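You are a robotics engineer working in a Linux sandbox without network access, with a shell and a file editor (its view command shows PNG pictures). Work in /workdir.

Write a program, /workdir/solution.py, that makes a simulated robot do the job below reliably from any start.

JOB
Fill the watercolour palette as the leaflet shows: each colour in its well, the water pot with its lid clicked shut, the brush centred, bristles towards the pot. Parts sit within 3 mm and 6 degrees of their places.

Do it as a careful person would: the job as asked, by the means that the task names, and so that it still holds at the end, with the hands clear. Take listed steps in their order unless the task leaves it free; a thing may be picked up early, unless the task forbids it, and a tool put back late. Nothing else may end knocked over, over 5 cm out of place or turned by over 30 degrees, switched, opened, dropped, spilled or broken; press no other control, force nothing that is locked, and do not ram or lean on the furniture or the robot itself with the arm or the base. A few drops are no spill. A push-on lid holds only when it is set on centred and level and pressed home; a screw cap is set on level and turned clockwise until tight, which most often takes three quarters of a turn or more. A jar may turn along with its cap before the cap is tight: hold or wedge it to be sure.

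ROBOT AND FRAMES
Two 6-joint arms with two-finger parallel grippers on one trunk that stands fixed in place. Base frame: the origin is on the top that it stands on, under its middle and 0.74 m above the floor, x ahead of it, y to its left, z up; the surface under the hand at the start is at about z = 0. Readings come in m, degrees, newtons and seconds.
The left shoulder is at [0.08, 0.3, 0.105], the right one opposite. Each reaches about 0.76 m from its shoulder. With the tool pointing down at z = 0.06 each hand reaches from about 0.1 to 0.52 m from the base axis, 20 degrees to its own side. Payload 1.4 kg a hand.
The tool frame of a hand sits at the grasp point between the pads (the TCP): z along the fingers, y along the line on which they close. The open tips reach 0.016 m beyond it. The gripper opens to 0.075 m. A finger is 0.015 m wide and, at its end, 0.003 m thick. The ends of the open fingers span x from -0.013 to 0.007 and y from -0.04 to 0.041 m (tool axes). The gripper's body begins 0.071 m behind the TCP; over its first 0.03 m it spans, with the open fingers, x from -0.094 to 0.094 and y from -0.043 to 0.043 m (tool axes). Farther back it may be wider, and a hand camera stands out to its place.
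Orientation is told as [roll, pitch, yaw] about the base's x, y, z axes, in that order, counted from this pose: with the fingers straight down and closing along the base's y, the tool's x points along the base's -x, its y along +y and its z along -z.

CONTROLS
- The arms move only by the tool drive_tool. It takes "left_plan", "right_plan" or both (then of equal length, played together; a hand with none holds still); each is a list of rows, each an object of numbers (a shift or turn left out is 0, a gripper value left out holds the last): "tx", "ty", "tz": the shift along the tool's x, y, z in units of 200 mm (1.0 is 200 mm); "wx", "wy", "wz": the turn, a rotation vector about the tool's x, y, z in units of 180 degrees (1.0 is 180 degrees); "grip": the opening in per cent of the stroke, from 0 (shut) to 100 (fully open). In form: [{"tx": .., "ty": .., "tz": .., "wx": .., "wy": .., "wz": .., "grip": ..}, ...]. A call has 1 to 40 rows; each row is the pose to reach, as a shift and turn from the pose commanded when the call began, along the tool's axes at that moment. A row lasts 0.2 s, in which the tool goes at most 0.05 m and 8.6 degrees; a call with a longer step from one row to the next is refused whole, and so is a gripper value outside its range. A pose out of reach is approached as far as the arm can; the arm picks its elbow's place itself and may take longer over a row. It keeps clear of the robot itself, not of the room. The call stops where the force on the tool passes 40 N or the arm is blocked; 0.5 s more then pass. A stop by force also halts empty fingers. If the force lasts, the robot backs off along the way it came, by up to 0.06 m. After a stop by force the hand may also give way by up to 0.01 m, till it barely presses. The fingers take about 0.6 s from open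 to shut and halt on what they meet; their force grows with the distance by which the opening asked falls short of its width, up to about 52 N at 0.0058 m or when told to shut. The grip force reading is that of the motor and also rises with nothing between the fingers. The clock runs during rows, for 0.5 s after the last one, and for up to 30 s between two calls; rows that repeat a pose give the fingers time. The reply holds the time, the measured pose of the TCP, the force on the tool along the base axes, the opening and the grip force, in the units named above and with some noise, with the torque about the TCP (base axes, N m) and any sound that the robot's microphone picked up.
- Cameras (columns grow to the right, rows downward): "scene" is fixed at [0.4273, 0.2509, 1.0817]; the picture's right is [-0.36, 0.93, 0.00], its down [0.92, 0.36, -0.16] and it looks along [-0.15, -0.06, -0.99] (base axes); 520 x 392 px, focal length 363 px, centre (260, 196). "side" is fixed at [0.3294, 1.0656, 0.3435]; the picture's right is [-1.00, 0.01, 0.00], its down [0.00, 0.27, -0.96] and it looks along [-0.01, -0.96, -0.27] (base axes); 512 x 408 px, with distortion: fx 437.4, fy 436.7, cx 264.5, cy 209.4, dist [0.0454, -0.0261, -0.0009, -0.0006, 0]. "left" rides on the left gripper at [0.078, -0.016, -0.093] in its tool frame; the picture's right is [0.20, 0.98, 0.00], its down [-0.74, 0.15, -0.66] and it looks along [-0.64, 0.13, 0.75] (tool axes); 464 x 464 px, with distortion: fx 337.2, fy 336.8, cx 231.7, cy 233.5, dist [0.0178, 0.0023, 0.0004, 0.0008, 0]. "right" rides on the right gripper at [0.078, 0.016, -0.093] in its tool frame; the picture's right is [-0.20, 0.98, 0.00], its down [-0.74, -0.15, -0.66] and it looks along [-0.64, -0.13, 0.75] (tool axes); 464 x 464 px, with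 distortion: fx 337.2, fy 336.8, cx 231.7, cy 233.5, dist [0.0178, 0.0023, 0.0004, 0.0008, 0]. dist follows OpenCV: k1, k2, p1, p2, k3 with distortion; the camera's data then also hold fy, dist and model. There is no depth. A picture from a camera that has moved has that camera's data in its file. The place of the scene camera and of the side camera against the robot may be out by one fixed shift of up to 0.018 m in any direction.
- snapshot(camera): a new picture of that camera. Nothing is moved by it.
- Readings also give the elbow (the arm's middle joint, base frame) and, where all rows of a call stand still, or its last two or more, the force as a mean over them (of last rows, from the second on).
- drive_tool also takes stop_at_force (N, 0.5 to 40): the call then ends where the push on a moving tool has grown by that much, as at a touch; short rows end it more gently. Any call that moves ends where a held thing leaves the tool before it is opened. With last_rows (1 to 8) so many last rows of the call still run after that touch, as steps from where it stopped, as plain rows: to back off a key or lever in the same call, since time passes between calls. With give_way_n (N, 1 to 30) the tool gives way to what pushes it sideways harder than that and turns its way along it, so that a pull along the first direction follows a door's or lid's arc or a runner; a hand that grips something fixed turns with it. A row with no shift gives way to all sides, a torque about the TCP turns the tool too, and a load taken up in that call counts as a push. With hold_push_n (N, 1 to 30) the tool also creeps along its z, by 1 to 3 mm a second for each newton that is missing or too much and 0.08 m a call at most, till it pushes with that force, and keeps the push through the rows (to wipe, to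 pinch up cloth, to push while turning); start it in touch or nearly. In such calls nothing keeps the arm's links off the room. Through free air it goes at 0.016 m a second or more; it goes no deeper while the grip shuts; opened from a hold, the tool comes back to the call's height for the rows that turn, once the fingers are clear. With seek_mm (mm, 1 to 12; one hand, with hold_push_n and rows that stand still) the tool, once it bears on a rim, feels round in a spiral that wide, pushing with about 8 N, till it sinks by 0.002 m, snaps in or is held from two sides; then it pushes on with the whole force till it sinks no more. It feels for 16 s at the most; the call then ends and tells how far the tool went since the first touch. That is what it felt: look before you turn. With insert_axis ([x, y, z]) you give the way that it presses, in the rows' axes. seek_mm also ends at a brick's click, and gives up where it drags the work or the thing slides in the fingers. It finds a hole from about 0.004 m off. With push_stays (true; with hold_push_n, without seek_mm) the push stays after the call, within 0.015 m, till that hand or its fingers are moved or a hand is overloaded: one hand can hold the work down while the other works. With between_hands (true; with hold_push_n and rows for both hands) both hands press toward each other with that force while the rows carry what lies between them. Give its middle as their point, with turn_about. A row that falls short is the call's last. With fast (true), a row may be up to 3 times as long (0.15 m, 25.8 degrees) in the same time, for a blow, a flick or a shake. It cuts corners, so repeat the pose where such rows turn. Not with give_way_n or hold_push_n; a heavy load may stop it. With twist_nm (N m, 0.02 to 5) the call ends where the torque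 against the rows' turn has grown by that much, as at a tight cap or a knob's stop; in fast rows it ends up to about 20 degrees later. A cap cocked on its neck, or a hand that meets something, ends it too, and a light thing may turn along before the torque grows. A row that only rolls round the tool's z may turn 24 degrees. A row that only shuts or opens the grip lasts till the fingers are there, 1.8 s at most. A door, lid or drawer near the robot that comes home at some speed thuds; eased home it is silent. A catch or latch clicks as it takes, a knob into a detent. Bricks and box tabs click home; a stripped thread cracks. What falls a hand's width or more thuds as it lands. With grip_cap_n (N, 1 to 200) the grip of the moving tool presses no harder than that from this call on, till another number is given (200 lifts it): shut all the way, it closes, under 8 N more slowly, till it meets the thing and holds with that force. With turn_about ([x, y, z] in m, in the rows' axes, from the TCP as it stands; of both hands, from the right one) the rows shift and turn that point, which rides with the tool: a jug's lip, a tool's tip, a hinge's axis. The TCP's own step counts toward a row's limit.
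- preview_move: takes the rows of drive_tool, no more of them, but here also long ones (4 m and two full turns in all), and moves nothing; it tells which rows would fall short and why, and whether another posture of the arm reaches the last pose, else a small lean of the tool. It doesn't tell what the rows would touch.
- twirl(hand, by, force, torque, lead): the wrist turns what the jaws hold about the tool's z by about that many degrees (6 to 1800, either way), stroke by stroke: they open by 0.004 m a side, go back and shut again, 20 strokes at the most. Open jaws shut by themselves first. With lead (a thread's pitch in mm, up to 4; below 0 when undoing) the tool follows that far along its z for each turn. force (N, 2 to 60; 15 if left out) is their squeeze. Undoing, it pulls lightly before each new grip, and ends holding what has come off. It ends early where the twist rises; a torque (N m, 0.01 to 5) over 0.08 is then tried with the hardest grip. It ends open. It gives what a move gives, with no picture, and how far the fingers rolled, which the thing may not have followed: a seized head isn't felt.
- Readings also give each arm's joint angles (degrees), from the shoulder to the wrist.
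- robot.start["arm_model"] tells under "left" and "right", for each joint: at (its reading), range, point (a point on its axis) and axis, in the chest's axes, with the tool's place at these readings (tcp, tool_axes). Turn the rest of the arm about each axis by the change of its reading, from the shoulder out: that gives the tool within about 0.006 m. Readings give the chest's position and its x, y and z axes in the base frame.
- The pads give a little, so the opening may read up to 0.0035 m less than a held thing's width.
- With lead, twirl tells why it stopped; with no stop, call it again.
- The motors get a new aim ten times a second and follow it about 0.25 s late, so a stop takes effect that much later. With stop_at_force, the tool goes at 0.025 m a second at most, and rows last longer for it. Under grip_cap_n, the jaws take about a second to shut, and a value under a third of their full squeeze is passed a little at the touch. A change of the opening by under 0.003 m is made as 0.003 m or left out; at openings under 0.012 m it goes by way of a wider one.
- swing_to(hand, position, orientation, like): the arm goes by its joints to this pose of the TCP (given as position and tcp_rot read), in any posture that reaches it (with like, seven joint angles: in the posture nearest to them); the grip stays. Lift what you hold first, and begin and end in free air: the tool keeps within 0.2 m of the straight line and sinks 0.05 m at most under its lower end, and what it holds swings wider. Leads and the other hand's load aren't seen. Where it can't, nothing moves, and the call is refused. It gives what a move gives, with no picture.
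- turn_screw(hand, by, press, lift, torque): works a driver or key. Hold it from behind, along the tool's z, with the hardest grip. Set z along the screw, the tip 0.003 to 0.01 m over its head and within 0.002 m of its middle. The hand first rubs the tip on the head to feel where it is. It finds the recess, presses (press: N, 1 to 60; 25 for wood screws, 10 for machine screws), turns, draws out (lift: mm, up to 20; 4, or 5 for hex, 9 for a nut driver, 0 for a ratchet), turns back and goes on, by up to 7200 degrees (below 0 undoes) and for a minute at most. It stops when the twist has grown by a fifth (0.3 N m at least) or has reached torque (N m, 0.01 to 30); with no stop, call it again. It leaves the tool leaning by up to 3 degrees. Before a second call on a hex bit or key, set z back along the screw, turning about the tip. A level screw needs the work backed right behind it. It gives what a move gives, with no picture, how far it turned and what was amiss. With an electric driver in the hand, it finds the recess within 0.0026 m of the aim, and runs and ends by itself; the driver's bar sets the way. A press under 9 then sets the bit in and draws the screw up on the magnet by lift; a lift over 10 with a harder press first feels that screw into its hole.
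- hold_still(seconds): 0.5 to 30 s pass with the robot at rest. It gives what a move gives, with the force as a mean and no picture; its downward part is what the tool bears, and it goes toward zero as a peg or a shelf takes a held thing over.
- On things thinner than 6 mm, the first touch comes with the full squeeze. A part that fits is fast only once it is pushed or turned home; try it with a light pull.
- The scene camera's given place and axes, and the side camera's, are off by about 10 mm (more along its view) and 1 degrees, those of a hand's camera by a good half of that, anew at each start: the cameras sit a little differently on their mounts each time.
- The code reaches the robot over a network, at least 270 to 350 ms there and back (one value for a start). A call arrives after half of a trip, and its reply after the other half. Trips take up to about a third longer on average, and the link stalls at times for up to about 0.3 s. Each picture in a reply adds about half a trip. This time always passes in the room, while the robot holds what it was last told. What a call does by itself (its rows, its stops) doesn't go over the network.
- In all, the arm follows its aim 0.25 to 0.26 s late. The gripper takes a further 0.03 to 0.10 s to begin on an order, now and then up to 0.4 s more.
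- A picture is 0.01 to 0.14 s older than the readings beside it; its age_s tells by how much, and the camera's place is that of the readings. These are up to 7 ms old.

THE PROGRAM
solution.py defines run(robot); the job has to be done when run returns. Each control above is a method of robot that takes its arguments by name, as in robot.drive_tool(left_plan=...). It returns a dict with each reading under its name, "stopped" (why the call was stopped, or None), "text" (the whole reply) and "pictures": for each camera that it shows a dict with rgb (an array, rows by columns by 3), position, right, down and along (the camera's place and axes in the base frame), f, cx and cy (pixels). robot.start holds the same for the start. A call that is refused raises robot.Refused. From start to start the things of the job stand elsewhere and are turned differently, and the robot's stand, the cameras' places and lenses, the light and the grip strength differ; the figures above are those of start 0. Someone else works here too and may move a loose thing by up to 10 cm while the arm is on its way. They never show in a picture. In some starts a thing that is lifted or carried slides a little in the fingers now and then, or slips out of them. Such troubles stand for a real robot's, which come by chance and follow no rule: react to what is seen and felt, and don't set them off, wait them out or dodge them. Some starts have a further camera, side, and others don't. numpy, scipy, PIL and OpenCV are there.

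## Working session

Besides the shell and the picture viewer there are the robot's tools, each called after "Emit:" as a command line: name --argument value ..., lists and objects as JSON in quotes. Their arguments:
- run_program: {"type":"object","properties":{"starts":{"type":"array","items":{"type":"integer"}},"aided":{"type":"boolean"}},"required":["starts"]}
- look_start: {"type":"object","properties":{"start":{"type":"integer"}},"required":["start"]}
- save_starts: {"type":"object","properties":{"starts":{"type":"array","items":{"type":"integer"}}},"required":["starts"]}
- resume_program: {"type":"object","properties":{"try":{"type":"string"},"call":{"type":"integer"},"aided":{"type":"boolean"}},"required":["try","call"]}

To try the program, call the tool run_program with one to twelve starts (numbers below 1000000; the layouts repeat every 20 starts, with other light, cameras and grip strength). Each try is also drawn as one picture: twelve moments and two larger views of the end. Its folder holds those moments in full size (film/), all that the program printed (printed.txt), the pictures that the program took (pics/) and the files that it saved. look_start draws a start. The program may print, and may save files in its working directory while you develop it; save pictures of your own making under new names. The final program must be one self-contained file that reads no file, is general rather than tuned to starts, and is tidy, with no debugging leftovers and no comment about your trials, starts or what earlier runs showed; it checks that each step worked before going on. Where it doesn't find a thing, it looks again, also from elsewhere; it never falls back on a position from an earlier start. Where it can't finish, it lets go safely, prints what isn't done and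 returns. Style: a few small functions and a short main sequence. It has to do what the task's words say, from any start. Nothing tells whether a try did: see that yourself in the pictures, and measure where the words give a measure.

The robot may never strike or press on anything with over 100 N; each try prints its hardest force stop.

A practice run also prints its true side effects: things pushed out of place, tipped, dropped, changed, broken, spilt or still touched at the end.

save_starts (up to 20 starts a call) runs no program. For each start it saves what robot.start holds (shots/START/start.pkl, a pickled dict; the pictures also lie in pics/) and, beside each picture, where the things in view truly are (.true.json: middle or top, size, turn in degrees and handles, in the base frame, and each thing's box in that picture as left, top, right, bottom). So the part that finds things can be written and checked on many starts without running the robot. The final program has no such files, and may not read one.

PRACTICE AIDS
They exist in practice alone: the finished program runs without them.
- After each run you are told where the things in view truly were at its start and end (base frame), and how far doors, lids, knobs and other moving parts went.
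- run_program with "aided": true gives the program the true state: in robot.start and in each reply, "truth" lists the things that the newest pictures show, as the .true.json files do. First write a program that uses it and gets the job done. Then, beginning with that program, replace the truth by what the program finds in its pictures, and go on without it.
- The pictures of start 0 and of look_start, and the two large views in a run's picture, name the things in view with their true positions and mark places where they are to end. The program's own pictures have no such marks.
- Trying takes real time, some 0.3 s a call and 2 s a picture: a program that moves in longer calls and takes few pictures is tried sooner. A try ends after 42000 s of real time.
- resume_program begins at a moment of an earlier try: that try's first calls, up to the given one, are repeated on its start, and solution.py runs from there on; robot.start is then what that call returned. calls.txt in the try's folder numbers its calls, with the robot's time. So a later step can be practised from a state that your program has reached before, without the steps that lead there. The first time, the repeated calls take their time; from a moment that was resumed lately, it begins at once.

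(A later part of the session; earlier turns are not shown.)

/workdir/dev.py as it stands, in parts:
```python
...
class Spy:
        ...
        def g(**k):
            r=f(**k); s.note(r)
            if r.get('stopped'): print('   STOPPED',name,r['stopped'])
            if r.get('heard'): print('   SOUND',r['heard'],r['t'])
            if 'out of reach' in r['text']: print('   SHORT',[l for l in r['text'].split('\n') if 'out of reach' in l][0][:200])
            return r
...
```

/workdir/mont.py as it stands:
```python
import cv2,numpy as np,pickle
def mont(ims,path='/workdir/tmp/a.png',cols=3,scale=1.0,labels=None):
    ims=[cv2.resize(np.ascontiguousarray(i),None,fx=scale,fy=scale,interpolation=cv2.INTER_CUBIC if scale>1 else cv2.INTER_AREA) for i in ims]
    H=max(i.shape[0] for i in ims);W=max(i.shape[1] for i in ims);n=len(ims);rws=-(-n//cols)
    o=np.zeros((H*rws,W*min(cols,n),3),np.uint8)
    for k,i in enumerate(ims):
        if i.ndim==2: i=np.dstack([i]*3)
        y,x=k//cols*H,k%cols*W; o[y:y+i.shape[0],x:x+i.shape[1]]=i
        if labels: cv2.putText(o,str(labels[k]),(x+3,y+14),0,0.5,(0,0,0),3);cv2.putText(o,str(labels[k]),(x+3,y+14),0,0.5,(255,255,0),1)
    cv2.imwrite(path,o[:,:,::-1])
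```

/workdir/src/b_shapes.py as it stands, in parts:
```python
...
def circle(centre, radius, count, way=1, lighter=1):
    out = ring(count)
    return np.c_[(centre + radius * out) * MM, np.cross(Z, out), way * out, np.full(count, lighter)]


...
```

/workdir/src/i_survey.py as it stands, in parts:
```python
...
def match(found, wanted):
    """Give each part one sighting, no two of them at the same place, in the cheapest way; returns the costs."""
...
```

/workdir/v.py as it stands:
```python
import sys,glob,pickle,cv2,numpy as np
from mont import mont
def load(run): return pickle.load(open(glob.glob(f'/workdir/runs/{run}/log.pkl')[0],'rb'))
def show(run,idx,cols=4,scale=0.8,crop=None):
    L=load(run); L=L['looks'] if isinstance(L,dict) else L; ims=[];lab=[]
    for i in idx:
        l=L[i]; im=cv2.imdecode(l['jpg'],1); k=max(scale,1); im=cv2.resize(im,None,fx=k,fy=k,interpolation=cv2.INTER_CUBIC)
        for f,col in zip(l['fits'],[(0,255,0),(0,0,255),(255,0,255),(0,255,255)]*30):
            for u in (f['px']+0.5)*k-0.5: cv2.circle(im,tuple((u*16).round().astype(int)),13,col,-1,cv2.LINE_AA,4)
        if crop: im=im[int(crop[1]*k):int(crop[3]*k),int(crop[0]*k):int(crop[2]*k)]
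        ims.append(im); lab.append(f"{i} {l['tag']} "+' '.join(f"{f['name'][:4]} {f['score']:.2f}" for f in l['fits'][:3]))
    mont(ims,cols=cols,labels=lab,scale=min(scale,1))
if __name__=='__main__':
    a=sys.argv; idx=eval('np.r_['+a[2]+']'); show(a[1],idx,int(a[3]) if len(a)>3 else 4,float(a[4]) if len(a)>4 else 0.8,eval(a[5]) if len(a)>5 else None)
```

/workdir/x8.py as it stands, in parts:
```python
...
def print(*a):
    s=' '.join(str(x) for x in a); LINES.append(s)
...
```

Emit:
run_program --starts '[0,2,3,5,6,7,11,12,13,14,17,19]' --aided true

```text
start 0: the program ran to its end; ended at 2384 s after 815 calls; force stops 0; side effects: none; picture: runs/016_start0/film.png
truly, at the start (base frame, m): beech palette middle [0.375, 0.163, 0.028], turned -135.0 degrees; white watercolour pan middle [0.192, 0.006, 0.016], turned 26.0 degrees; yellow watercolour pan middle [0.689, 0.328, 0.011], turned 3.0 degrees; orange watercolour pan middle [0.182, -0.119, 0.012], turned 88.0 degrees; red watercolour pan middle [0.655, 0.264, 0.013], turned -114.0 degrees; pink watercolour pan middle [0.482, 0.372, 0.016], turned -8.0 degrees; purple watercolour pan middle [0.127, 0.113, 0.016], turned -97.0 degrees; blue watercolour pan middle [0.296, 0.445, 0.007], turned 171.0 degrees; green watercolour pan middle [0.1, 0.019, 0.016], turned 74.0 degrees; brown watercolour pan middle [0.594, 0.346, 0.016], turned -143.0 degrees; black watercolour pan middle [0.492, 0.111, 0.015], turned 41.0 degrees; steel water pot middle [0.266, -0.01, 0.027], turned 131.0 degrees; wash brush middle [0.288, 0.247, 0.022], turned -135.0 degrees; teal pot lid middle [0.23, -0.161, 0.011], turned 155.0 degrees; watercolour board middle [0.361, 0.177, 0.009], turned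 -135.0 degrees; watercolour palette leaflet middle [0.548, -0.01, 0.133], turned -135.0 degrees
truly, at the end (base frame, m): beech palette middle [0.374, 0.163, 0.028], turned -135.0 degrees; white watercolour pan middle [0.474, 0.2, 0.03], turned -135.0 degrees; yellow watercolour pan middle [0.697, 0.33, 0.007], turned 5.0 degrees; orange watercolour pan middle [0.424, 0.149, 0.03], turned -135.0 degrees; red watercolour pan middle [0.719, 0.252, 0.007], turned -112.0 degrees; pink watercolour pan middle [0.373, 0.098, 0.03], turned -134.0 degrees; purple watercolour pan middle [0.435, 0.24, 0.03], turned 45.0 degrees; blue watercolour pan middle [0.409, 0.214, 0.03], turned 45.0 degrees; green watercolour pan middle [0.383, 0.188, 0.03], turned 45.0 degrees; brown watercolour pan middle [0.358, 0.163, 0.03], turned 46.0 degrees; black watercolour pan middle [0.333, 0.138, 0.03], turned 45.0 degrees; steel water pot middle [0.323, 0.084, 0.037], turned 159.0 degrees; wash brush middle [0.334, 0.203, 0.04], turned -135.0 degrees; teal pot lid middle [0.323, 0.084, 0.052], turned -145.0 degrees
attempt: the red pan lies otherwise than it seemed
attempt: the red pan lies otherwise than it seemed
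attempt: the red pan lies otherwise than it seemed
attempt: the red pan lies otherwise than it seemed
attempt: the red pan lies otherwise than it seemed
Not done: yellow pan, red pan

start 2: the program ran to its end; ended at 2036 s after 729 calls; force stops 0; side effects: none; picture: runs/016_start2/film.png
truly, at the start (base frame, m): beech palette middle [0.388, 0.172, 0.028], turned -135.0 degrees; white watercolour pan middle [0.256, 0.062, 0.016], turned 83.0 degrees; yellow watercolour pan middle [0.632, 0.379, 0.016], turned -17.0 degrees; orange watercolour pan middle [0.266, -0.058, 0.016], turned -174.0 degrees; red watercolour pan middle [0.511, 0.303, 0.016], turned -6.0 degrees; pink watercolour pan middle [0.312, 0.412, 0.007], turned 26.0 degrees; purple watercolour pan middle [0.114, -0.006, 0.016], turned 29.0 degrees; blue watercolour pan middle [0.536, 0.451, 0.016], turned 44.0 degrees; green watercolour pan middle [0.13, 0.063, 0.016], turned -136.0 degrees; brown watercolour pan middle [0.559, 0.387, 0.016], turned 136.0 degrees; black watercolour pan middle [0.611, 0.24, 0.016], turned -138.0 degrees; steel water pot middle [0.301, -0.009, 0.027], turned -135.0 degrees; wash brush middle [0.301, 0.256, 0.022], turned -135.0 degrees; teal pot lid middle [0.236, -0.125, 0.013], turned 114.0 degrees; watercolour palette leaflet middle [0.539, -0.022, 0.133], turned -136.0 degrees
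truly, at the end (base frame, m): beech palette middle [0.388, 0.171, 0.028], turned -135.0 degrees; white watercolour pan middle [0.489, 0.209, 0.03], turned 45.0 degrees; yellow watercolour pan middle [0.463, 0.183, 0.03], turned 45.0 degrees; orange watercolour pan middle [0.47, 0.064, 0.007], turned -50.0 degrees; red watercolour pan middle [0.412, 0.132, 0.03], turned -135.0 degrees; pink watercolour pan middle [0.387, 0.106, 0.03], turned 45.0 degrees; purple watercolour pan middle [0.449, 0.248, 0.03], turned 45.0 degrees; blue watercolour pan middle [0.423, 0.222, 0.03], turned -135.0 degrees; green watercolour pan middle [0.398, 0.197, 0.03], turned -135.0 degrees; brown watercolour pan middle [0.373, 0.171, 0.03], turned 45.0 degrees; black watercolour pan middle [0.347, 0.146, 0.03], turned -135.0 degrees; steel water pot middle [0.337, 0.093, 0.037], turned -104.0 degrees; wash brush middle [0.349, 0.211, 0.04], turned -135.0 degrees; teal pot lid middle [0.337, 0.093, 0.052], turned 142.0 degrees
attempt: there is no way to take the orange pan
attempt: there is no way to take the orange pan
attempt: there is no way to take the orange pan
attempt: the brush does not sit in its place
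attempt: the brush is not where it was
Not done: orange pan, brush

start 3: the program ran to its end; ended at 1346 s after 533 calls; force stops 1, the hardest at 41 N; side effects: none; picture: runs/016_start3/film.png
truly, at the start (base frame, m): beech palette middle [0.375, 0.163, 0.028], turned -135.0 degrees; white watercolour pan middle [0.242, 0.041, 0.016], turned -78.0 degrees; yellow watercolour pan middle [0.568, 0.299, 0.016], turned -132.0 degrees; orange watercolour pan middle [0.223, -0.157, 0.011], turned -90.0 degrees; red watercolour pan middle [0.625, 0.39, 0.012], turned 103.0 degrees; pink watercolour pan middle [0.487, 0.354, 0.016], turned -173.0 degrees; purple watercolour pan middle [0.11, 0.049, 0.016], turned -86.0 degrees; blue watercolour pan middle [0.556, 0.454, 0.012], turned -155.0 degrees; green watercolour pan middle [0.117, 0.164, 0.007], turned -53.0 degrees; brown watercolour pan middle [0.617, 0.313, 0.016], turned -105.0 degrees; black watercolour pan middle [0.501, 0.129, 0.016], turned 96.0 degrees; steel water pot middle [0.286, -0.018, 0.027], turned -135.0 degrees; wash brush middle [0.288, 0.247, 0.022], turned -135.0 degrees; teal pot lid middle [0.152, -0.083, 0.012], turned 153.0 degrees; watercolour palette leaflet middle [0.548, -0.01, 0.133], turned -135.0 degrees
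truly, at the end (base frame, m): beech palette middle [0.394, 0.151, 0.028], turned -133.0 degrees; white watercolour pan middle [0.493, 0.19, 0.03], turned 47.0 degrees; yellow watercolour pan middle [0.468, 0.164, 0.03], turned -134.0 degrees; orange watercolour pan middle [0.444, 0.139, 0.03], turned 47.0 degrees; red watercolour pan middle [0.419, 0.112, 0.03], turned 47.0 degrees; pink watercolour pan middle [0.394, 0.086, 0.03], turned -133.0 degrees; purple watercolour pan middle [0.452, 0.229, 0.03], turned -133.0 degrees; blue watercolour pan middle [0.428, 0.203, 0.03], turned -133.0 degrees; green watercolour pan middle [0.403, 0.177, 0.03], turned 47.0 degrees; brown watercolour pan middle [0.378, 0.15, 0.03], turned -134.0 degrees; black watercolour pan middle [0.354, 0.124, 0.03], turned 47.0 degrees; steel water pot middle [0.345, 0.07, 0.037], turned -117.0 degrees; wash brush middle [0.354, 0.19, 0.04], turned -133.0 degrees; teal pot lid middle [0.345, 0.07, 0.052], turned 84.0 degrees
attempt: the brush does not sit in its place
attempt: the brush does not sit in its place
attempt: the brush does not sit in its place
attempt: the brush does not sit in its place
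attempt: the brush lies otherwise than it seemed
The palette is filled.

start 5: the program ran to its end; ended at 1135 s after 447 calls; force stops 0; side effects: none; picture: runs/016_start5/film.png
truly, at the start (base frame, m): beech palette middle [0.375, 0.163, 0.028], turned -135.0 degrees; white watercolour pan middle [0.223, 0.046, 0.016], turned -135.0 degrees; yellow watercolour pan middle [0.678, 0.283, 0.011], turned -33.0 degrees; orange watercolour pan middle [0.178, -0.028, 0.016], turned -122.0 degrees; red watercolour pan middle [0.618, 0.318, 0.016], turned 57.0 degrees; pink watercolour pan middle [0.518, 0.488, 0.013], turned 107.0 degrees; purple watercolour pan middle [0.179, 0.08, 0.016], turned 148.0 degrees; blue watercolour pan middle [0.298, 0.428, 0.007], turned -89.0 degrees; green watercolour pan middle [0.146, 0.143, 0.016], turned -76.0 degrees; brown watercolour pan middle [0.482, 0.281, 0.016], turned 154.0 degrees; black watercolour pan middle [0.487, 0.12, 0.016], turned 157.0 degrees; steel water pot middle [0.314, -0.045, 0.027], turned 44.0 degrees; wash brush middle [0.288, 0.247, 0.022], turned -135.0 degrees; teal pot lid middle [0.244, -0.097, 0.015], turned 156.0 degrees; watercolour board middle [0.361, 0.177, 0.009], turned -135.0 degrees; watercolour palette leaflet middle [0.518, -0.04, 0.133], turned -134.0 degrees
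truly, at the end (base frame, m): beech palette middle [0.375, 0.163, 0.028], turned -135.0 degrees; white watercolour pan middle [0.475, 0.199, 0.03], turned -136.0 degrees; yellow watercolour pan middle [0.677, 0.28, 0.007], turned -39.0 degrees; orange watercolour pan middle [0.425, 0.149, 0.03], turned -135.0 degrees; red watercolour pan middle [0.399, 0.123, 0.03], turned 44.0 degrees; pink watercolour pan middle [0.374, 0.098, 0.03], turned 45.0 degrees; purple watercolour pan middle [0.436, 0.24, 0.03], turned -135.0 degrees; blue watercolour pan middle [0.41, 0.213, 0.03], turned -135.0 degrees; green watercolour pan middle [0.385, 0.188, 0.03], turned 45.0 degrees; brown watercolour pan middle [0.359, 0.162, 0.03], turned 45.0 degrees; black watercolour pan middle [0.334, 0.138, 0.03], turned -135.0 degrees; steel water pot middle [0.325, 0.084, 0.037], turned -27.0 degrees; wash brush middle [0.335, 0.202, 0.04], turned -135.0 degrees; teal pot lid middle [0.325, 0.084, 0.052], turned -114.0 degrees
attempt: there is no way to take the yellow pan
attempt: there is no way to take the yellow pan
attempt: there is no way to take the yellow pan
attempt: there is no way to take the yellow pan
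attempt: there is no way to take the yellow pan
Not done: yellow pan

start 6: the program ran to its end; ended at 3211 s after 1220 calls; force stops 0; side effects: none; picture: runs/016_start6/film.png
truly, at the start (base frame, m): beech palette middle [0.375, 0.163, 0.028], turned -135.0 degrees; white watercolour pan middle [0.243, -0.153, 0.012], turned -101.0 degrees; yellow watercolour pan middle [0.696, 0.295, 0.007], turned -41.0 degrees; orange watercolour pan middle [0.166, -0.011, 0.016], turned -135.0 degrees; red watercolour pan middle [0.579, 0.326, 0.016], turned -36.0 degrees; pink watercolour pan middle [0.282, 0.452, 0.007], turned 105.0 degrees; purple watercolour pan middle [0.151, 0.142, 0.016], turned 161.0 degrees; blue watercolour pan middle [0.538, 0.467, 0.012], turned -128.0 degrees; green watercolour pan middle [0.122, 0.086, 0.016], turned 6.0 degrees; brown watercolour pan middle [0.635, 0.37, 0.013], turned -99.0 degrees; black watercolour pan middle [0.59, 0.258, 0.016], turned -66.0 degrees; steel water pot middle [0.254, -0.011, 0.027], turned 151.0 degrees; wash brush middle [0.288, 0.247, 0.022], turned -135.0 degrees; teal pot lid middle [0.181, -0.118, 0.012], turned -108.0 degrees; watercolour palette leaflet middle [0.552, 0.009, 0.133], turned -136.0 degrees
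truly, at the end (base frame, m): beech palette middle [0.369, 0.192, 0.028], turned -135.0 degrees; white watercolour pan middle [0.47, 0.228, 0.03], turned 45.0 degrees; yellow watercolour pan middle [0.444, 0.203, 0.03], turned 45.0 degrees; orange watercolour pan middle [0.419, 0.177, 0.03], turned -135.0 degrees; red watercolour pan middle [0.393, 0.152, 0.03], turned -135.0 degrees; pink watercolour pan middle [0.367, 0.127, 0.03], turned 45.0 degrees; purple watercolour pan middle [0.43, 0.268, 0.03], turned -135.0 degrees; blue watercolour pan middle [0.405, 0.242, 0.03], turned -136.0 degrees; green watercolour pan middle [0.379, 0.217, 0.03], turned 45.0 degrees; brown watercolour pan middle [0.639, 0.368, 0.013], turned -71.0 degrees; black watercolour pan middle [0.328, 0.166, 0.03], turned -135.0 degrees; steel water pot middle [0.318, 0.113, 0.037], turned 176.0 degrees; wash brush middle [0.33, 0.232, 0.04], turned -135.0 degrees; teal pot lid middle [0.318, 0.113, 0.052], turned -36.0 degrees
attempt: the brush does not sit in its place
attempt: stopped in row 3 (left hand): the held thing left the tool; the commanded pose is now the measured one
attempt: the brush is not between the fingers
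attempt: the brush was not found
inspect: the palette is not where it was
Not done: brown pan, brush

start 7: the program ran to its end; ended at 1177 s after 439 calls; force stops 1, the hardest at 42 N; side effects: none; picture: runs/016_start7/film.png
truly, at the start (base frame, m): beech palette middle [0.375, 0.166, 0.028], turned -136.0 degrees; white watercolour pan middle [0.224, 0.015, 0.016], turned -86.0 degrees; yellow watercolour pan middle [0.655, 0.3, 0.016], turned -76.0 degrees; orange watercolour pan middle [0.125, -0.04, 0.015], turned -67.0 degrees; red watercolour pan middle [0.471, 0.287, 0.016], turned -136.0 degrees; pink watercolour pan middle [0.514, 0.411, 0.016], turned 78.0 degrees; purple watercolour pan middle [0.195, 0.102, 0.016], turned 97.0 degrees; blue watercolour pan middle [0.449, 0.401, 0.016], turned 7.0 degrees; green watercolour pan middle [0.097, 0.029, 0.016], turned -120.0 degrees; brown watercolour pan middle [0.626, 0.393, 0.012], turned -2.0 degrees; black watercolour pan middle [0.571, 0.214, 0.016], turned 68.0 degrees; steel water pot middle [0.282, -0.012, 0.027], turned -136.0 degrees; wash brush middle [0.291, 0.253, 0.022], turned -136.0 degrees; teal pot lid middle [0.193, -0.096, 0.015], turned -78.0 degrees; watercolour board middle [0.361, 0.181, 0.009], turned -136.0 degrees; watercolour palette leaflet middle [0.558, -0.005, 0.133], turned -133.0 degrees
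truly, at the end (base frame, m): beech palette middle [0.379, 0.168, 0.028], turned -137.0 degrees; white watercolour pan middle [0.48, 0.202, 0.03], turned -137.0 degrees; yellow watercolour pan middle [0.454, 0.177, 0.03], turned -137.0 degrees; orange watercolour pan middle [0.428, 0.152, 0.03], turned 43.0 degrees; red watercolour pan middle [0.402, 0.128, 0.03], turned -137.0 degrees; pink watercolour pan middle [0.376, 0.103, 0.03], turned 44.0 degrees; purple watercolour pan middle [0.442, 0.243, 0.03], turned -137.0 degrees; blue watercolour pan middle [0.416, 0.219, 0.03], turned 44.0 degrees; green watercolour pan middle [0.389, 0.193, 0.03], turned -137.0 degrees; brown watercolour pan middle [0.363, 0.169, 0.03], turned -137.0 degrees; black watercolour pan middle [0.337, 0.144, 0.03], turned 44.0 degrees; steel water pot middle [0.326, 0.09, 0.037], turned -105.0 degrees; wash brush middle [0.34, 0.208, 0.04], turned -136.0 degrees; teal pot lid middle [0.326, 0.09, 0.052], turned -47.0 degrees
attempt: the arm did not get where it was sent
attempt: stopped in row 40 (left hand): the force on the tool passed its limit at 42 N (the readings are from after the stop); the commanded pose is now the measured one
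attempt: the water pot did not go in
attempt: the water pot did not go in
attempt: the lid lies otherwise than it seemed
The palette is filled.

start 11: the program ran to its end; ended at 2035 s after 785 calls; force stops 0; side effects: none; picture: runs/016_start11/film.png
truly, at the start (base frame, m): beech palette middle [0.375, 0.163, 0.028], turned -135.0 degrees; white watercolour pan middle [0.124, -0.055, 0.013], turned 141.0 degrees; yellow watercolour pan middle [0.701, 0.299, 0.007], turned -48.0 degrees; orange watercolour pan middle [0.187, 0.015, 0.016], turned -142.0 degrees; red watercolour pan middle [0.613, 0.261, 0.016], turned -27.0 degrees; pink watercolour pan middle [0.395, 0.349, 0.016], turned 9.0 degrees; purple watercolour pan middle [0.194, 0.089, 0.016], turned -15.0 degrees; blue watercolour pan middle [0.447, 0.32, 0.016], turned -99.0 degrees; green watercolour pan middle [0.105, 0.189, 0.007], turned -7.0 degrees; brown watercolour pan middle [0.594, 0.414, 0.012], turned 16.0 degrees; black watercolour pan middle [0.558, 0.2, 0.016], turned 46.0 degrees; steel water pot middle [0.269, -0.016, 0.027], turned -166.0 degrees; wash brush middle [0.288, 0.247, 0.022], turned -135.0 degrees; teal pot lid middle [0.23, -0.074, 0.015], turned -135.0 degrees; watercolour board middle [0.361, 0.177, 0.009], turned -135.0 degrees; watercolour palette leaflet middle [0.544, -0.026, 0.133], turned -137.0 degrees
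truly, at the end (base frame, m): beech palette middle [0.377, 0.16, 0.028], turned -136.0 degrees; white watercolour pan middle [0.478, 0.195, 0.03], turned -137.0 degrees; yellow watercolour pan middle [0.701, 0.299, 0.007], turned -48.0 degrees; orange watercolour pan middle [0.426, 0.145, 0.03], turned -136.0 degrees; red watercolour pan middle [0.401, 0.12, 0.03], turned 44.0 degrees; pink watercolour pan middle [0.375, 0.095, 0.03], turned 44.0 degrees; purple watercolour pan middle [0.439, 0.235, 0.03], turned 44.0 degrees; blue watercolour pan middle [0.413, 0.21, 0.03], turned -136.0 degrees; green watercolour pan middle [0.387, 0.185, 0.03], turned 44.0 degrees; brown watercolour pan middle [0.362, 0.16, 0.03], turned 44.0 degrees; black watercolour pan middle [0.336, 0.135, 0.03], turned 44.0 degrees; steel water pot middle [0.325, 0.082, 0.037], turned -153.0 degrees; wash brush middle [0.338, 0.199, 0.04], turned -136.0 degrees; teal pot lid middle [0.325, 0.082, 0.052], turned -106.0 degrees
attempt: the brush is not where it was
attempt: the brush is not where it was
attempt: the brush is not where it was
attempt: the brush is not where it was
attempt: the brush is not where it was
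Not done: yellow pan, brush

start 12: the program ran to its end; ended at 875 s after 351 calls; force stops 0; side effects: none; picture: runs/016_start12/film.png
truly, at the start (base frame, m): beech palette middle [0.375, 0.163, 0.028], turned -135.0 degrees; white watercolour pan middle [0.134, -0.07, 0.012], turned 65.0 degrees; yellow watercolour pan middle [0.54, 0.312, 0.016], turned -73.0 degrees; orange watercolour pan middle [0.166, -0.011, 0.016], turned -135.0 degrees; red watercolour pan middle [0.66, 0.289, 0.016], turned 108.0 degrees; pink watercolour pan middle [0.531, 0.516, 0.007], turned 160.0 degrees; purple watercolour pan middle [0.155, 0.135, 0.016], turned -91.0 degrees; blue watercolour pan middle [0.343, 0.417, 0.007], turned -178.0 degrees; green watercolour pan middle [0.113, 0.091, 0.016], turned -65.0 degrees; brown watercolour pan middle [0.552, 0.368, 0.016], turned -135.0 degrees; black watercolour pan middle [0.507, 0.254, 0.016], turned -30.0 degrees; steel water pot middle [0.327, -0.04, 0.027], turned -131.0 degrees; wash brush middle [0.288, 0.247, 0.022], turned -135.0 degrees; teal pot lid middle [0.225, -0.117, 0.015], turned 163.0 degrees; watercolour board middle [0.361, 0.177, 0.009], turned -135.0 degrees; watercolour palette leaflet middle [0.552, -0.019, 0.133], turned -133.0 degrees
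truly, at the end (base frame, m): beech palette middle [0.375, 0.163, 0.028], turned -135.0 degrees; white watercolour pan middle [0.475, 0.2, 0.03], turned -135.0 degrees; yellow watercolour pan middle [0.45, 0.175, 0.03], turned -135.0 degrees; orange watercolour pan middle [0.425, 0.149, 0.03], turned -135.0 degrees; red watercolour pan middle [0.399, 0.124, 0.03], turned 45.0 degrees; pink watercolour pan middle [0.373, 0.098, 0.03], turned 45.0 degrees; purple watercolour pan middle [0.435, 0.24, 0.03], turned 45.0 degrees; blue watercolour pan middle [0.41, 0.215, 0.03], turned -135.0 degrees; green watercolour pan middle [0.385, 0.189, 0.03], turned 45.0 degrees; brown watercolour pan middle [0.36, 0.163, 0.03], turned -135.0 degrees; black watercolour pan middle [0.334, 0.137, 0.03], turned -135.0 degrees; steel water pot middle [0.324, 0.085, 0.037], turned -112.0 degrees; wash brush middle [0.335, 0.203, 0.041], turned -135.0 degrees; teal pot lid middle [0.324, 0.085, 0.052], turned 149.0 degrees
attempt: the yellow pan is not between the fingers
attempt: stopped in row 9 (left hand): the held thing left the tool; the commanded pose is now the measured one
The palette is filled.

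start 13: the program ran to its end; ended at 2322 s after 911 calls; force stops 1, the hardest at 40 N; side effects: none; picture: runs/016_start13/film.png
truly, at the start (base frame, m): beech palette middle [0.375, 0.163, 0.028], turned -135.0 degrees; white watercolour pan middle [0.227, 0.054, 0.016], turned 148.0 degrees; yellow watercolour pan middle [0.703, 0.308, 0.007], turned 114.0 degrees; orange watercolour pan middle [0.192, -0.005, 0.016], turned -19.0 degrees; red watercolour pan middle [0.515, 0.293, 0.016], turned -135.0 degrees; pink watercolour pan middle [0.479, 0.465, 0.016], turned 107.0 degrees; purple watercolour pan middle [0.113, 0.179, 0.007], turned -92.0 degrees; blue watercolour pan middle [0.505, 0.372, 0.016], turned -16.0 degrees; green watercolour pan middle [0.149, 0.059, 0.016], turned 2.0 degrees; brown watercolour pan middle [0.639, 0.373, 0.012], turned -173.0 degrees; black watercolour pan middle [0.529, 0.24, 0.016], turned 150.0 degrees; steel water pot middle [0.281, 0.002, 0.027], turned 136.0 degrees; wash brush middle [0.288, 0.247, 0.022], turned -135.0 degrees; teal pot lid middle [0.187, -0.1, 0.015], turned -83.0 degrees; watercolour board middle [0.361, 0.177, 0.009], turned -135.0 degrees; watercolour palette leaflet middle [0.575, 0.024, 0.133], turned -134.0 degrees
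truly, at the end (base frame, m): beech palette middle [0.371, 0.166, 0.028], turned -135.0 degrees; white watercolour pan middle [0.472, 0.202, 0.03], turned -135.0 degrees; yellow watercolour pan middle [0.446, 0.177, 0.03], turned 45.0 degrees; orange watercolour pan middle [0.42, 0.151, 0.03], turned 45.0 degrees; red watercolour pan middle [0.395, 0.126, 0.03], turned -135.0 degrees; pink watercolour pan middle [0.369, 0.101, 0.03], turned 45.0 degrees; purple watercolour pan middle [0.432, 0.242, 0.03], turned -135.0 degrees; blue watercolour pan middle [0.407, 0.217, 0.03], turned 45.0 degrees; green watercolour pan middle [0.381, 0.191, 0.03], turned 45.0 degrees; brown watercolour pan middle [0.356, 0.167, 0.03], turned -135.0 degrees; black watercolour pan middle [0.33, 0.141, 0.03], turned 45.0 degrees; steel water pot middle [0.32, 0.087, 0.037], turned 140.0 degrees; wash brush middle [0.331, 0.205, 0.04], turned -135.0 degrees; teal pot lid middle [0.32, 0.087, 0.052], turned -68.0 degrees
attempt: the brush does not sit in its place
attempt: the brush lies otherwise than it seemed
attempt: the brush is not where it was
attempt: the brush lies otherwise than it seemed
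attempt: the brush does not sit in its place
Not done: brush

start 14: the program ran to its end; ended at 3120 s after 1095 calls; force stops 0; side effects: none; picture: runs/016_start14/film.png
truly, at the start (base frame, m): beech palette middle [0.375, 0.163, 0.028], turned -135.0 degrees; white watercolour pan middle [0.228, 0.001, 0.016], turned -100.0 degrees; yellow watercolour pan middle [0.49, 0.316, 0.016], turned -167.0 degrees; orange watercolour pan middle [0.143, -0.02, 0.016], turned -69.0 degrees; red watercolour pan middle [0.687, 0.329, 0.007], turned -123.0 degrees; pink watercolour pan middle [0.397, 0.38, 0.016], turned -9.0 degrees; purple watercolour pan middle [0.203, 0.098, 0.016], turned -86.0 degrees; blue watercolour pan middle [0.515, 0.46, 0.016], turned -138.0 degrees; green watercolour pan middle [0.097, 0.152, 0.007], turned -178.0 degrees; brown watercolour pan middle [0.569, 0.385, 0.016], turned 24.0 degrees; black watercolour pan middle [0.415, 0.025, 0.011], turned -44.0 degrees; steel water pot middle [0.311, -0.033, 0.027], turned 19.0 degrees; wash brush middle [0.288, 0.247, 0.022], turned -135.0 degrees; teal pot lid middle [0.262, -0.105, 0.015], turned 165.0 degrees; watercolour board middle [0.361, 0.177, 0.009], turned -135.0 degrees; red hand wheel middle [0.349, 0.361, -0.179], turned -45.0 degrees
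truly, at the end (base frame, m): beech palette middle [0.376, 0.161, 0.028], turned -135.0 degrees; white watercolour pan middle [0.476, 0.199, 0.03], turned -135.0 degrees; yellow watercolour pan middle [0.451, 0.174, 0.03], turned -135.0 degrees; orange watercolour pan middle [0.36, 0.162, 0.03], turned 45.0 degrees; red watercolour pan middle [0.687, 0.329, 0.007], turned -123.0 degrees; pink watercolour pan middle [0.374, 0.096, 0.03], turned -135.0 degrees; purple watercolour pan middle [0.435, 0.238, 0.03], turned 45.0 degrees; blue watercolour pan middle [0.41, 0.212, 0.03], turned 45.0 degrees; green watercolour pan middle [0.097, 0.152, 0.007], turned -178.0 degrees; brown watercolour pan middle [0.425, 0.148, 0.03], turned 45.0 degrees; black watercolour pan middle [0.335, 0.136, 0.03], turned 45.0 degrees; steel water pot middle [0.325, 0.083, 0.037], turned 19.0 degrees; wash brush middle [0.335, 0.199, 0.04], turned -135.0 degrees; teal pot lid middle [0.325, 0.083, 0.052], turned 120.0 degrees; red hand wheel middle [0.349, 0.361, -0.179], turned -45.0 degrees
attempt: the brush is not where it was
attempt: the brush is not where it was
attempt: the brush lies otherwise than it seemed
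attempt: the brush lies otherwise than it seemed
attempt: the brush does not sit in its place
Not done: red pan, green pan, brush

start 17: the program ran to its end; ended at 1940 s after 585 calls; force stops 0; side effects: none; picture: runs/016_start17/film.png
truly, at the start (base frame, m): beech palette middle [0.32, 0.194, 0.028], turned 38.0 degrees; white watercolour pan middle [0.19, -0.124, 0.011], turned -72.0 degrees; yellow watercolour pan middle [0.514, 0.366, 0.016], turned -177.0 degrees; orange watercolour pan middle [0.182, 0.066, 0.016], turned -148.0 degrees; red watercolour pan middle [0.619, 0.301, 0.013], turned -131.0 degrees; pink watercolour pan middle [0.373, 0.446, 0.016], turned 29.0 degrees; purple watercolour pan middle [0.075, 0.171, 0.012], turned -146.0 degrees; blue watercolour pan middle [0.233, 0.494, 0.007], turned -121.0 degrees; green watercolour pan middle [0.125, 0.183, 0.016], turned 49.0 degrees; brown watercolour pan middle [0.552, 0.412, 0.016], turned -107.0 degrees; black watercolour pan middle [0.354, 0.053, 0.016], turned 85.0 degrees; steel water pot middle [0.253, -0.003, 0.027], turned -153.0 degrees; wash brush middle [0.253, 0.282, 0.022], turned -135.0 degrees; teal pot lid middle [0.152, -0.07, 0.015], turned 46.0 degrees; watercolour board middle [0.325, 0.212, 0.009], turned -135.0 degrees; watercolour palette leaflet middle [0.516, 0.018, 0.133], turned -134.0 degrees
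truly, at the end (base frame, m): beech palette middle [0.321, 0.194, 0.028], turned 38.0 degrees; white watercolour pan middle [0.217, 0.17, 0.03], turned 38.0 degrees; yellow watercolour pan middle [0.245, 0.192, 0.03], turned -142.0 degrees; orange watercolour pan middle [0.273, 0.214, 0.03], turned -142.0 degrees; red watercolour pan middle [0.625, 0.302, 0.012], turned -133.0 degrees; pink watercolour pan middle [0.329, 0.259, 0.03], turned 38.0 degrees; purple watercolour pan middle [0.074, 0.171, 0.012], turned -145.0 degrees; blue watercolour pan middle [0.279, 0.148, 0.03], turned -142.0 degrees; green watercolour pan middle [0.308, 0.17, 0.03], turned 38.0 degrees; brown watercolour pan middle [0.336, 0.192, 0.03], turned -142.0 degrees; black watercolour pan middle [0.364, 0.215, 0.03], turned 38.0 degrees; steel water pot middle [0.38, 0.267, 0.037], turned -98.0 degrees; wash brush middle [0.354, 0.15, 0.04], turned 38.0 degrees; teal pot lid middle [0.38, 0.267, 0.052], turned 54.0 degrees
attempt: the arm did not get where it was sent
attempt: the arm did not get where it was sent
attempt: the arm did not get where it was sent
attempt: the arm did not get where it was sent
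attempt: the arm did not get where it was sent
Not done: red pan, purple pan

start 19: the program ran to its end; ended at 1509 s after 568 calls; force stops 0; side effects: none; picture: runs/016_start19/film.png
truly, at the start (base frame, m): beech palette middle [0.375, 0.163, 0.028], turned -135.0 degrees; white watercolour pan middle [0.223, 0.046, 0.016], turned -135.0 degrees; yellow watercolour pan middle [0.505, 0.3, 0.016], turned -57.0 degrees; orange watercolour pan middle [0.143, -0.02, 0.016], turned 75.0 degrees; red watercolour pan middle [0.569, 0.363, 0.016], turned 112.0 degrees; pink watercolour pan middle [0.5, 0.563, 0.007], turned -46.0 degrees; purple watercolour pan middle [0.134, 0.088, 0.016], turned -102.0 degrees; blue watercolour pan middle [0.369, 0.461, 0.007], turned -37.0 degrees; green watercolour pan middle [0.114, 0.179, 0.007], turned 117.0 degrees; brown watercolour pan middle [0.693, 0.299, 0.012], turned 77.0 degrees; black watercolour pan middle [0.563, 0.207, 0.016], turned 27.0 degrees; steel water pot middle [0.286, -0.018, 0.027], turned -135.0 degrees; wash brush middle [0.288, 0.247, 0.022], turned -135.0 degrees; teal pot lid middle [0.207, -0.086, 0.015], turned 176.0 degrees; watercolour palette leaflet middle [0.515, -0.051, 0.133], turned -133.0 degrees
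truly, at the end (base frame, m): beech palette middle [0.377, 0.16, 0.028], turned -134.0 degrees; white watercolour pan middle [0.477, 0.198, 0.03], turned -134.0 degrees; yellow watercolour pan middle [0.452, 0.172, 0.03], turned -135.0 degrees; orange watercolour pan middle [0.427, 0.146, 0.03], turned 46.0 degrees; red watercolour pan middle [0.401, 0.12, 0.03], turned 45.0 degrees; pink watercolour pan middle [0.376, 0.095, 0.03], turned -135.0 degrees; purple watercolour pan middle [0.436, 0.237, 0.03], turned 46.0 degrees; blue watercolour pan middle [0.412, 0.211, 0.03], turned -134.0 degrees; green watercolour pan middle [0.386, 0.186, 0.03], turned 46.0 degrees; brown watercolour pan middle [0.362, 0.16, 0.03], turned 46.0 degrees; black watercolour pan middle [0.336, 0.134, 0.03], turned 45.0 degrees; steel water pot middle [0.326, 0.081, 0.037], turned -99.0 degrees; wash brush middle [0.338, 0.199, 0.04], turned -134.0 degrees; teal pot lid middle [0.326, 0.081, 0.052], turned 133.0 degrees
attempt: the brush is not where it was
attempt: the water pot did not go in
attempt: the water pot did not go in
attempt: the lid lies otherwise than it seemed
attempt: the lid lies otherwise than it seemed
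The palette is filled.
```

```bash
cd /workdir && cat > s.py <<'EOF'
import sys,glob,re,itertools
for d in sorted(glob.glob(f'/workdir/runs/{sys.argv[1]}_start*'),key=lambda d:int(d.split('start')[1])):
    L=open(d+'/log.txt').read().split('\n'); out=[]; look=0
    for l in L:
        m=re.match(r'   #(\d+)',l)
        if m: look=m.group(1)
        if re.match(r'(\w+: |Traceback|Not done|The pal)',l): out.append((re.sub(r'\(left hand\)|; the commanded.*|attempt: (the )?| \(the readings.*','',l)[:70],look))
    print(d.split('/')[-1], ' | '.join(f"{k} #{g[0][1]}"+(f' x{len(g)}' if len(g)>1 else '') for k,g in ((k,list(g)) for k,g in itertools.groupby(out,key=lambda x:x[0]))))
EOF
python3 s.py 016; grep -h '^offsets' runs/016_*/log.txt
```

```text
016_start0 white pan does not sit in its place #42 | yellow pan lies otherwise than it seemed #52 x3 | there is no way to take the yellow pan #56 x7 | red pan is not where it was #66 x2 | red pan lies otherwise than it seemed #73 x8 | water pot did not go in #139 | lid is not where it was #144 | lid did not go in #152 | brush lies otherwise than it seemed #158 | brush does not sit in its place #164 | brush is not where it was #169 x5 | brush does not sit in its place #192 x3 | there is no way to take the yellow pan #219 x10 | red pan lies otherwise than it seemed #222 x10 | brush is not where it was #239 x5 | there is no way to take the yellow pan #270 x10 | red pan lies otherwise than it seemed #272 x10 | Not done: yellow pan, red pan #294
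016_start2 stopped in row 12 : the held thing left the tool #45 | orange pan lies otherwise than it seemed #55 x2 | orange pan is not where it was #59 | orange pan is not between the fingers #72 | orange pan lies otherwise than it seemed #83 x2 | orange pan is not where it was #87 | orange pan lies otherwise than it seemed #97 | orange pan is not where it was #100 | brush lies otherwise than it seemed #176 | brush does not sit in its place #195 x3 | brush lies otherwise than it seemed #218 x4 | brush does not sit in its place #230 | brush lies otherwise than it seemed #233 | orange pan is not where it was #238 | there is no way to take the orange pan #238 x9 | orange pan lies otherwise than it seemed #262 | there is no way to take the orange pan #262 x9 | brush does not sit in its place #269 | brush is not where it was #274 | Not done: orange pan, brush #287
016_start3 red pan did not go in #51 x2 | stopped in row 6 : the force on the tool passed its limit at 41 N #57 | take_stock: the arm did not get where it was sent #57 | blue pan is not where it was #84 | water pot did not go in #126 | brush lies otherwise than it seemed #139 | brush does not sit in its place #146 x6 | brush lies otherwise than it seemed #194 | The palette is filled. #209
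016_start5 stopped in row 13 : the held thing left the tool #22 | white pan did not go in #32 | yellow pan lies otherwise than it seemed #38 x6 | yellow pan is not where it was #46 | yellow pan lies otherwise than it seemed #51 x3 | brush lies otherwise than it seemed #143 | there is no way to take the yellow pan #156 x20 | Not done: yellow pan #165
016_start6 white pan lies otherwise than it seemed #25 | yellow pan lies otherwise than it seemed #34 x5 | yellow pan is not where it was #43 | yellow pan lies otherwise than it seemed #47 x4 | blue pan lies otherwise than it seemed #84 x9 | brown pan lies otherwise than it seemed #109 x10 | water pot did not go in #139 | brush does not sit in its place #160 x7 | brush is not between the fingers #216 | take_stock: stopped in row 4 : the held thing left the tool #216 | brush was not found #216 | brush does not sit in its place #224 | yellow pan lies otherwise than it seemed #233 | yellow pan is not where it was #234 | yellow pan lies otherwise than it seemed #237 x4 | yellow pan is not where it was #245 | yellow pan lies otherwise than it seemed #248 | yellow pan is not where it was #249 | yellow pan lies otherwise than it seemed #253 | brown pan lies otherwise than it seemed #263 x6 | a pose is out of reach #274 | brown pan lies otherwise than it seemed #277 x3 | brush does not sit in its place #286 x7 | brush is not between the fingers #343 | take_stock: stopped in row 4 : the held thing left the tool #343 | brush was not found #343 | brush does not sit in its place #351 | yellow pan lies otherwise than it seemed #358 | yellow pan did not go in #366 | brown pan lies otherwise than it seemed #376 x2 | a pose is out of reach #378 | brown pan lies otherwise than it seemed #380 x3 | a pose is out of reach #385 | brown pan lies otherwise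 than it seemed #386 | a pose is out of reach #389 | brown pan lies otherwise than it seemed #391 | brush does not sit in its place #397 x3 | stopped in row 3 : the held thing left the tool #418 | brush does not sit in its place #425 x3 | stopped in row 3 : the held thing left the tool #446 | brush is not between the fingers #450 | take_stock: stopped in row 4 : the held thing left the tool #450 | brush was not found #450 | inspect: the palette is not where it was #453 | Not done: brown pan, brush #453
016_start7 white pan lies otherwise than it seemed #16 | yellow pan lies otherwise than it seemed #26 | yellow pan did not go in #33 | arm did not get where it was sent #104 | take_stock: the arm did not get where it was sent #104 | stopped in row 40 : the force on the tool passed its limit at 42 N #105 | water pot did not go in #138 x2 | lid lies otherwise than it seemed #145 | The palette is filled. #167
016_start11 yellow pan is not where it was #34 | yellow pan lies otherwise than it seemed #36 x2 | yellow pan is not where it was #38 x2 | yellow pan lies otherwise than it seemed #42 | there is no way to take the yellow pan #42 x4 | pink pan did not go in #66 | stopped in row 12 : the arm was blocked (arm near the robot's body) #88 | green pan is not between the fingers #92 | take_stock: the arm did not get where it was sent #92 | green pan was not found #92 | arm did not get where it was sent #92 x2 | brush does not sit in its place #144 | brush is not where it was #149 x2 | brush does not sit in its place #161 | brush is not where it was #166 | brush does not sit in its place #173 | brush is not where it was #178 | brush does not sit in its place #187 | brush is not where it was #192 x2 | there is no way to take the yellow pan #199 x10 | brush is not where it was #203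 x8 | brush does not sit in its place #238 | brush is not where it was #243 | there is no way to take the yellow pan #246 x10 | brush is not where it was #250 | brush does not sit in its place #257 | brush is not where it was #262 x8 | Not done: yellow pan, brush #293
016_start12 yellow pan is not between the fingers #29 | stopped in row 9 : the held thing left the tool #71 | The palette is filled. #143
016_start13 white pan does not sit in its place #25 | white pan lies otherwise than it seemed #26 x2 | a pose is out of reach #41 | stopped in row 18 : the force on the tool passed its limit at 40 N #42 | palette is not where it was #49 | brown pan lies otherwise than it seemed #105 | water pot did not go in #134 x9 | brush lies otherwise than it seemed #164 | brush does not sit in its place #172 | brush lies otherwise than it seemed #178 x3 | there is no way to take the brush #182 | brush does not sit in its place #190 | brush lies otherwise than it seemed #195 | brush does not sit in its place #201 x2 | brush lies otherwise than it seemed #219 | brush is not where it was #221 x3 | brush does not sit in its place #238 | brush lies otherwise than it seemed #242 | brush does not sit in its place #248 x2 | brush lies otherwise than it seemed #261 | brush does not sit in its place #268 x4 | brush is not where it was #307 x2 | brush does not sit in its place #320 | brush lies otherwise than it seemed #323 | brush is not where it was #326 | brush lies otherwise than it seemed #328 | brush does not sit in its place #337 | Not done: brush #344
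016_start14 red pan lies otherwise than it seemed #51 x10 | arm did not get where it was sent #97 x10 | palette is not where it was #125 | black pan did not go in #128 x2 | palette is not where it was #134 | water pot did not go in #150 x4 | brush lies otherwise than it seemed #169 | brush does not sit in its place #176 x2 | brush lies otherwise than it seemed #187 | brush is not where it was #190 x2 | brush does not sit in its place #201 | brush is not where it was #206 | brush does not sit in its place #213 | brush is not where it was #218 | red pan lies otherwise than it seemed #224 x10 | arm did not get where it was sent #247 x10 | brush is not where it was #264 x4 | brush does not sit in its place #284 | brush is not where it was #289 x5 | red pan lies otherwise than it seemed #309 | a pose is out of reach #313 | red pan lies otherwise than it seemed #314 x3 | a pose is out of reach #320 | red pan lies otherwise than it seemed #321 x4 | arm did not get where it was sent #329 x10 | brush is not where it was #347 x7 | brush lies otherwise than it seemed #373 x2 | brush does not sit in its place #382 | Not done: red pan, green pan, brush #388
016_start17 red pan lies otherwise than it seemed #41 x3 | a pose is out of reach #45 | red pan is not where it was #47 x2 | red pan lies otherwise than it seemed #53 x3 | red pan is not where it was #57 | arm did not get where it was sent #67 x10 | water pot did not go in #106 | brush does not sit in its place #129 x2 | red pan is not where it was #151 x3 | red pan lies otherwise than it seemed #159 | a pose is out of reach #160 | red pan lies otherwise than it seemed #162 x5 | stopped in row 29 : the arm was blocked (arm near the robot's body) #166 | arm did not get where it was sent #166 x9 | red pan lies otherwise than it seemed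 #170 x4 | there is no way to take the red pan #173 x6 | stopped in row 32 : the arm was blocked (arm near the robot's body) #173 | arm did not get where it was sent #173 x9 | Not done: red pan, purple pan #176
016_start19 a pose is out of reach #94 | brown pan lies otherwise than it seemed #97 x2 | water pot did not go in #123 x10 | brush lies otherwise than it seemed #145 | brush does not sit in its place #154 x2 | brush is not where it was #166 | water pot did not go in #193 x2 | lid lies otherwise than it seemed #203 x2 | The palette is filled. #217
offsets [ 0.  -0.5  0.3  0.2  1.7  0.4] 0.0006118312496426062
offsets [ 0.  -0.5  0.5 -0.6  0.4 -2.4] 0.0006702763996732745
offsets [ 0.  -0.4  0.5  0.8  2.3  1.3] 0.0006305909410660817
offsets [ 0.  -0.5  1.   2.8  1.1 -1.6] 0.0006355959726687943
offsets [-0.  -0.5  0.2 -0.2 -0.7  2.1] 0.0005741867465011737
offsets [ 0.  -0.3 -0.9 -3.7  0.6  3.7] 0.0005485642319850595
offsets [-0.  -0.3 -0.1 -2.4 -1.9  0.8] 0.0008918351615769994
offsets [ 0.  -0.7  0.5 -0.3  1.2 -2.8] 0.0004954400614641018
offsets [ 0.  -0.1 -0.2 -0.3  0.2 -2.6] 0.00066613280390102
offsets [-0.  -0.1 -0.7 -3.5 -1.7 -1.8] 0.0010522438458624075
offsets [ 0.  -0.4 -0.  -1.1  3.   3.2] 0.0005619276799018738
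offsets [-0.  -0.3  0.3 -0.3 -0.1 -1.6] 0.0007680779730112814
```

```bash
cd /workdir && cat > g.py <<'EOF'
import sys,re
run,lo,hi=sys.argv[1],int(sys.argv[2]),int(sys.argv[3]); look=0
for l in open(f'/workdir/runs/{run}/log.txt'):
    m=re.match(r'   #(\d+)',l)
    if m: look=int(m.group(1))
    if lo<=look<=hi and not l.startswith(('palette ','board ','leaflet ','calib','stock {}')): print(re.sub(r'\s+',' ',l.rstrip())[:150],end=' ' if False else '\n')
EOF
python3 g.py 016_start0 50 56; python3 g.py 016_start5 37 46; python3 - <<'EOF'
from v import *
import cv2
from mont import mont
def tile(run,i):
    l=load(run)['looks'][i]; im=cv2.imdecode(l['jpg'],1)
    for f,col in zip(l['fits'],[(0,255,0),(0,0,255)]*9):
        for u in f['px']: cv2.circle(im,tuple((u*16).round().astype(int)),10,col,-1,cv2.LINE_AA,4)
    return cv2.resize(im[40:300,100:360],None,fx=1.2,fy=1.2),f"{run[9:]}:{i} "+' '.join(f"{f['score']:.2f}" for f in l['fits'][:3])
T=[tile(*a) for a in [('016_start0',52),('016_start0',54),('016_start0',66),('016_start0',73),('016_start5',38),('016_start5',46),('016_start6',34),('016_start6',84),('016_start6',109),('016_start11',34),('016_start14',51),('016_start17',41)]]
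mont([t[0] for t in T],cols=4,labels=[t[1] for t in T],scale=1)
EOF
```

```text
 #50 check_held white pan 0.83 [ 0. -0. 0.1 0.1 -0.3 -0. ] in palette [-2.4 1.7 13.5]
 #50 check_palette palette 0.80 [-0.4 -0.1 0.1 -0. 0. 0.1]
 height 1.7
 #51 check_palette palette 0.85 [-0.5 -0.5 0.2 -0.2 -0.2 0.1]
 #51 sees white pan 0.72 [ 0.5 0.3 1.1 -0.7 -1.2 0.2] in palette [0.5 0.3 1.1]
 mismatch 0.3
home? white pan [ 0.5 0.3 1.1 -0.7 -1.2 0.2]
== white pan True t 391.5 cpu 95 (array([-0.4, 1. , -0. ]), 0, 0.0)
take yellow pan 26.0
 #52 sees yellow pan 0.66 [ -0.7 -1.4 -5.4 -2.2 -22.7 6.3]
 mismatch 1.7
attempt: the yellow pan lies otherwise than it seemed
take yellow pan 52.8
 #53 sees yellow pan 0.66 [-2.9 -1.5 -0.1 0.4 -1.4 3.3]
 mismatch 1.5
 #54 sees yellow pan 0.70 [-1.9 1. 2.9 1. 4.1 0.6]
 mismatch 1.7
 #55 sees yellow pan 0.65 [ 3. -0.4 -0.2 1.6 6.6 0.5]
 mismatch 1.8
attempt: the yellow pan lies otherwise than it seemed
take yellow pan 48.7
 #56 sees yellow pan 0.65 [ -2.3 -2.6 -2.2 -3.1 -11.9 3.5]
 mismatch 1.6
attempt: the yellow pan lies otherwise than it seemed
attempt: there is no way to take the yellow pan
attempt: there is no way to take the yellow pan
attempt: there is no way to take the yellow pan
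attempt: there is no way to take the yellow pan
attempt: there is no way to take the yellow pan
attempt: there is no way to take the yellow pan
attempt: there is no way to take the yellow pan
== yellow pan False t 478.4 cpu 123 (array([-278.9, 61.1, -19. ]), 14, -42.0)
take orange pan 13.2
 #37 sees yellow pan 0.69 [-1.2 2.4 -2.5 2.8 -4.2 3.4]
 mismatch 0.6
 #38 sees yellow pan 0.48 [ 0.8 -4.6 11. -0.7 -13.8 -1. ]
 mismatch 0.7
attempt: the yellow pan lies otherwise than it seemed
take yellow pan 26.1
 #39 sees yellow pan 0.77 [ -0.5 4.5 -11.5 -0.1 17.6 -0.9]
 mismatch 0.6
attempt: the yellow pan lies otherwise than it seemed
take yellow pan 52.8
 #40 sees yellow pan 0.60 [ 1.2 -1.5 1.8 -0.1 -9.1 0.7]
 mismatch 0.6
 #41 sees yellow pan 0.72 [ -5.2 -0.3 14.5 8.2 -11.3 1.5]
 mismatch 2.0
attempt: the yellow pan lies otherwise than it seemed
take yellow pan 19.5
 #42 sees yellow pan 0.54 [ -2. -1.5 -13.6 -8. 10.6 -0.3]
 mismatch 2.4
attempt: the yellow pan lies otherwise than it seemed
take yellow pan 49.5
 #43 sees yellow pan 0.72 [ 0.6 1.3 -1.2 -0.1 2.5 8. ]
 mismatch 0.6
 #44 sees yellow pan 0.57 [ 0.6 -7.9 13.6 -0.4 -10.2 1.3]
 mismatch 0.5
attempt: the yellow pan lies otherwise than it seemed
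take yellow pan 26.0
 #45 sees yellow pan 0.80 [ -2.1 7.4 -15.5 1.7 18.4 -6.8]
 mismatch 0.6
attempt: the yellow pan lies otherwise than it seemed
take yellow pan 53.0
 #46 sees yellow pan 0.31 [ 0.6 -0.8 1.2 -0.8 -1.1 0.3]
 mismatch 0.6
attempt: the yellow pan is not where it was
stock {'yellow pan': 7.6, 'lid': 5.2}
take yellow pan 56.9
```

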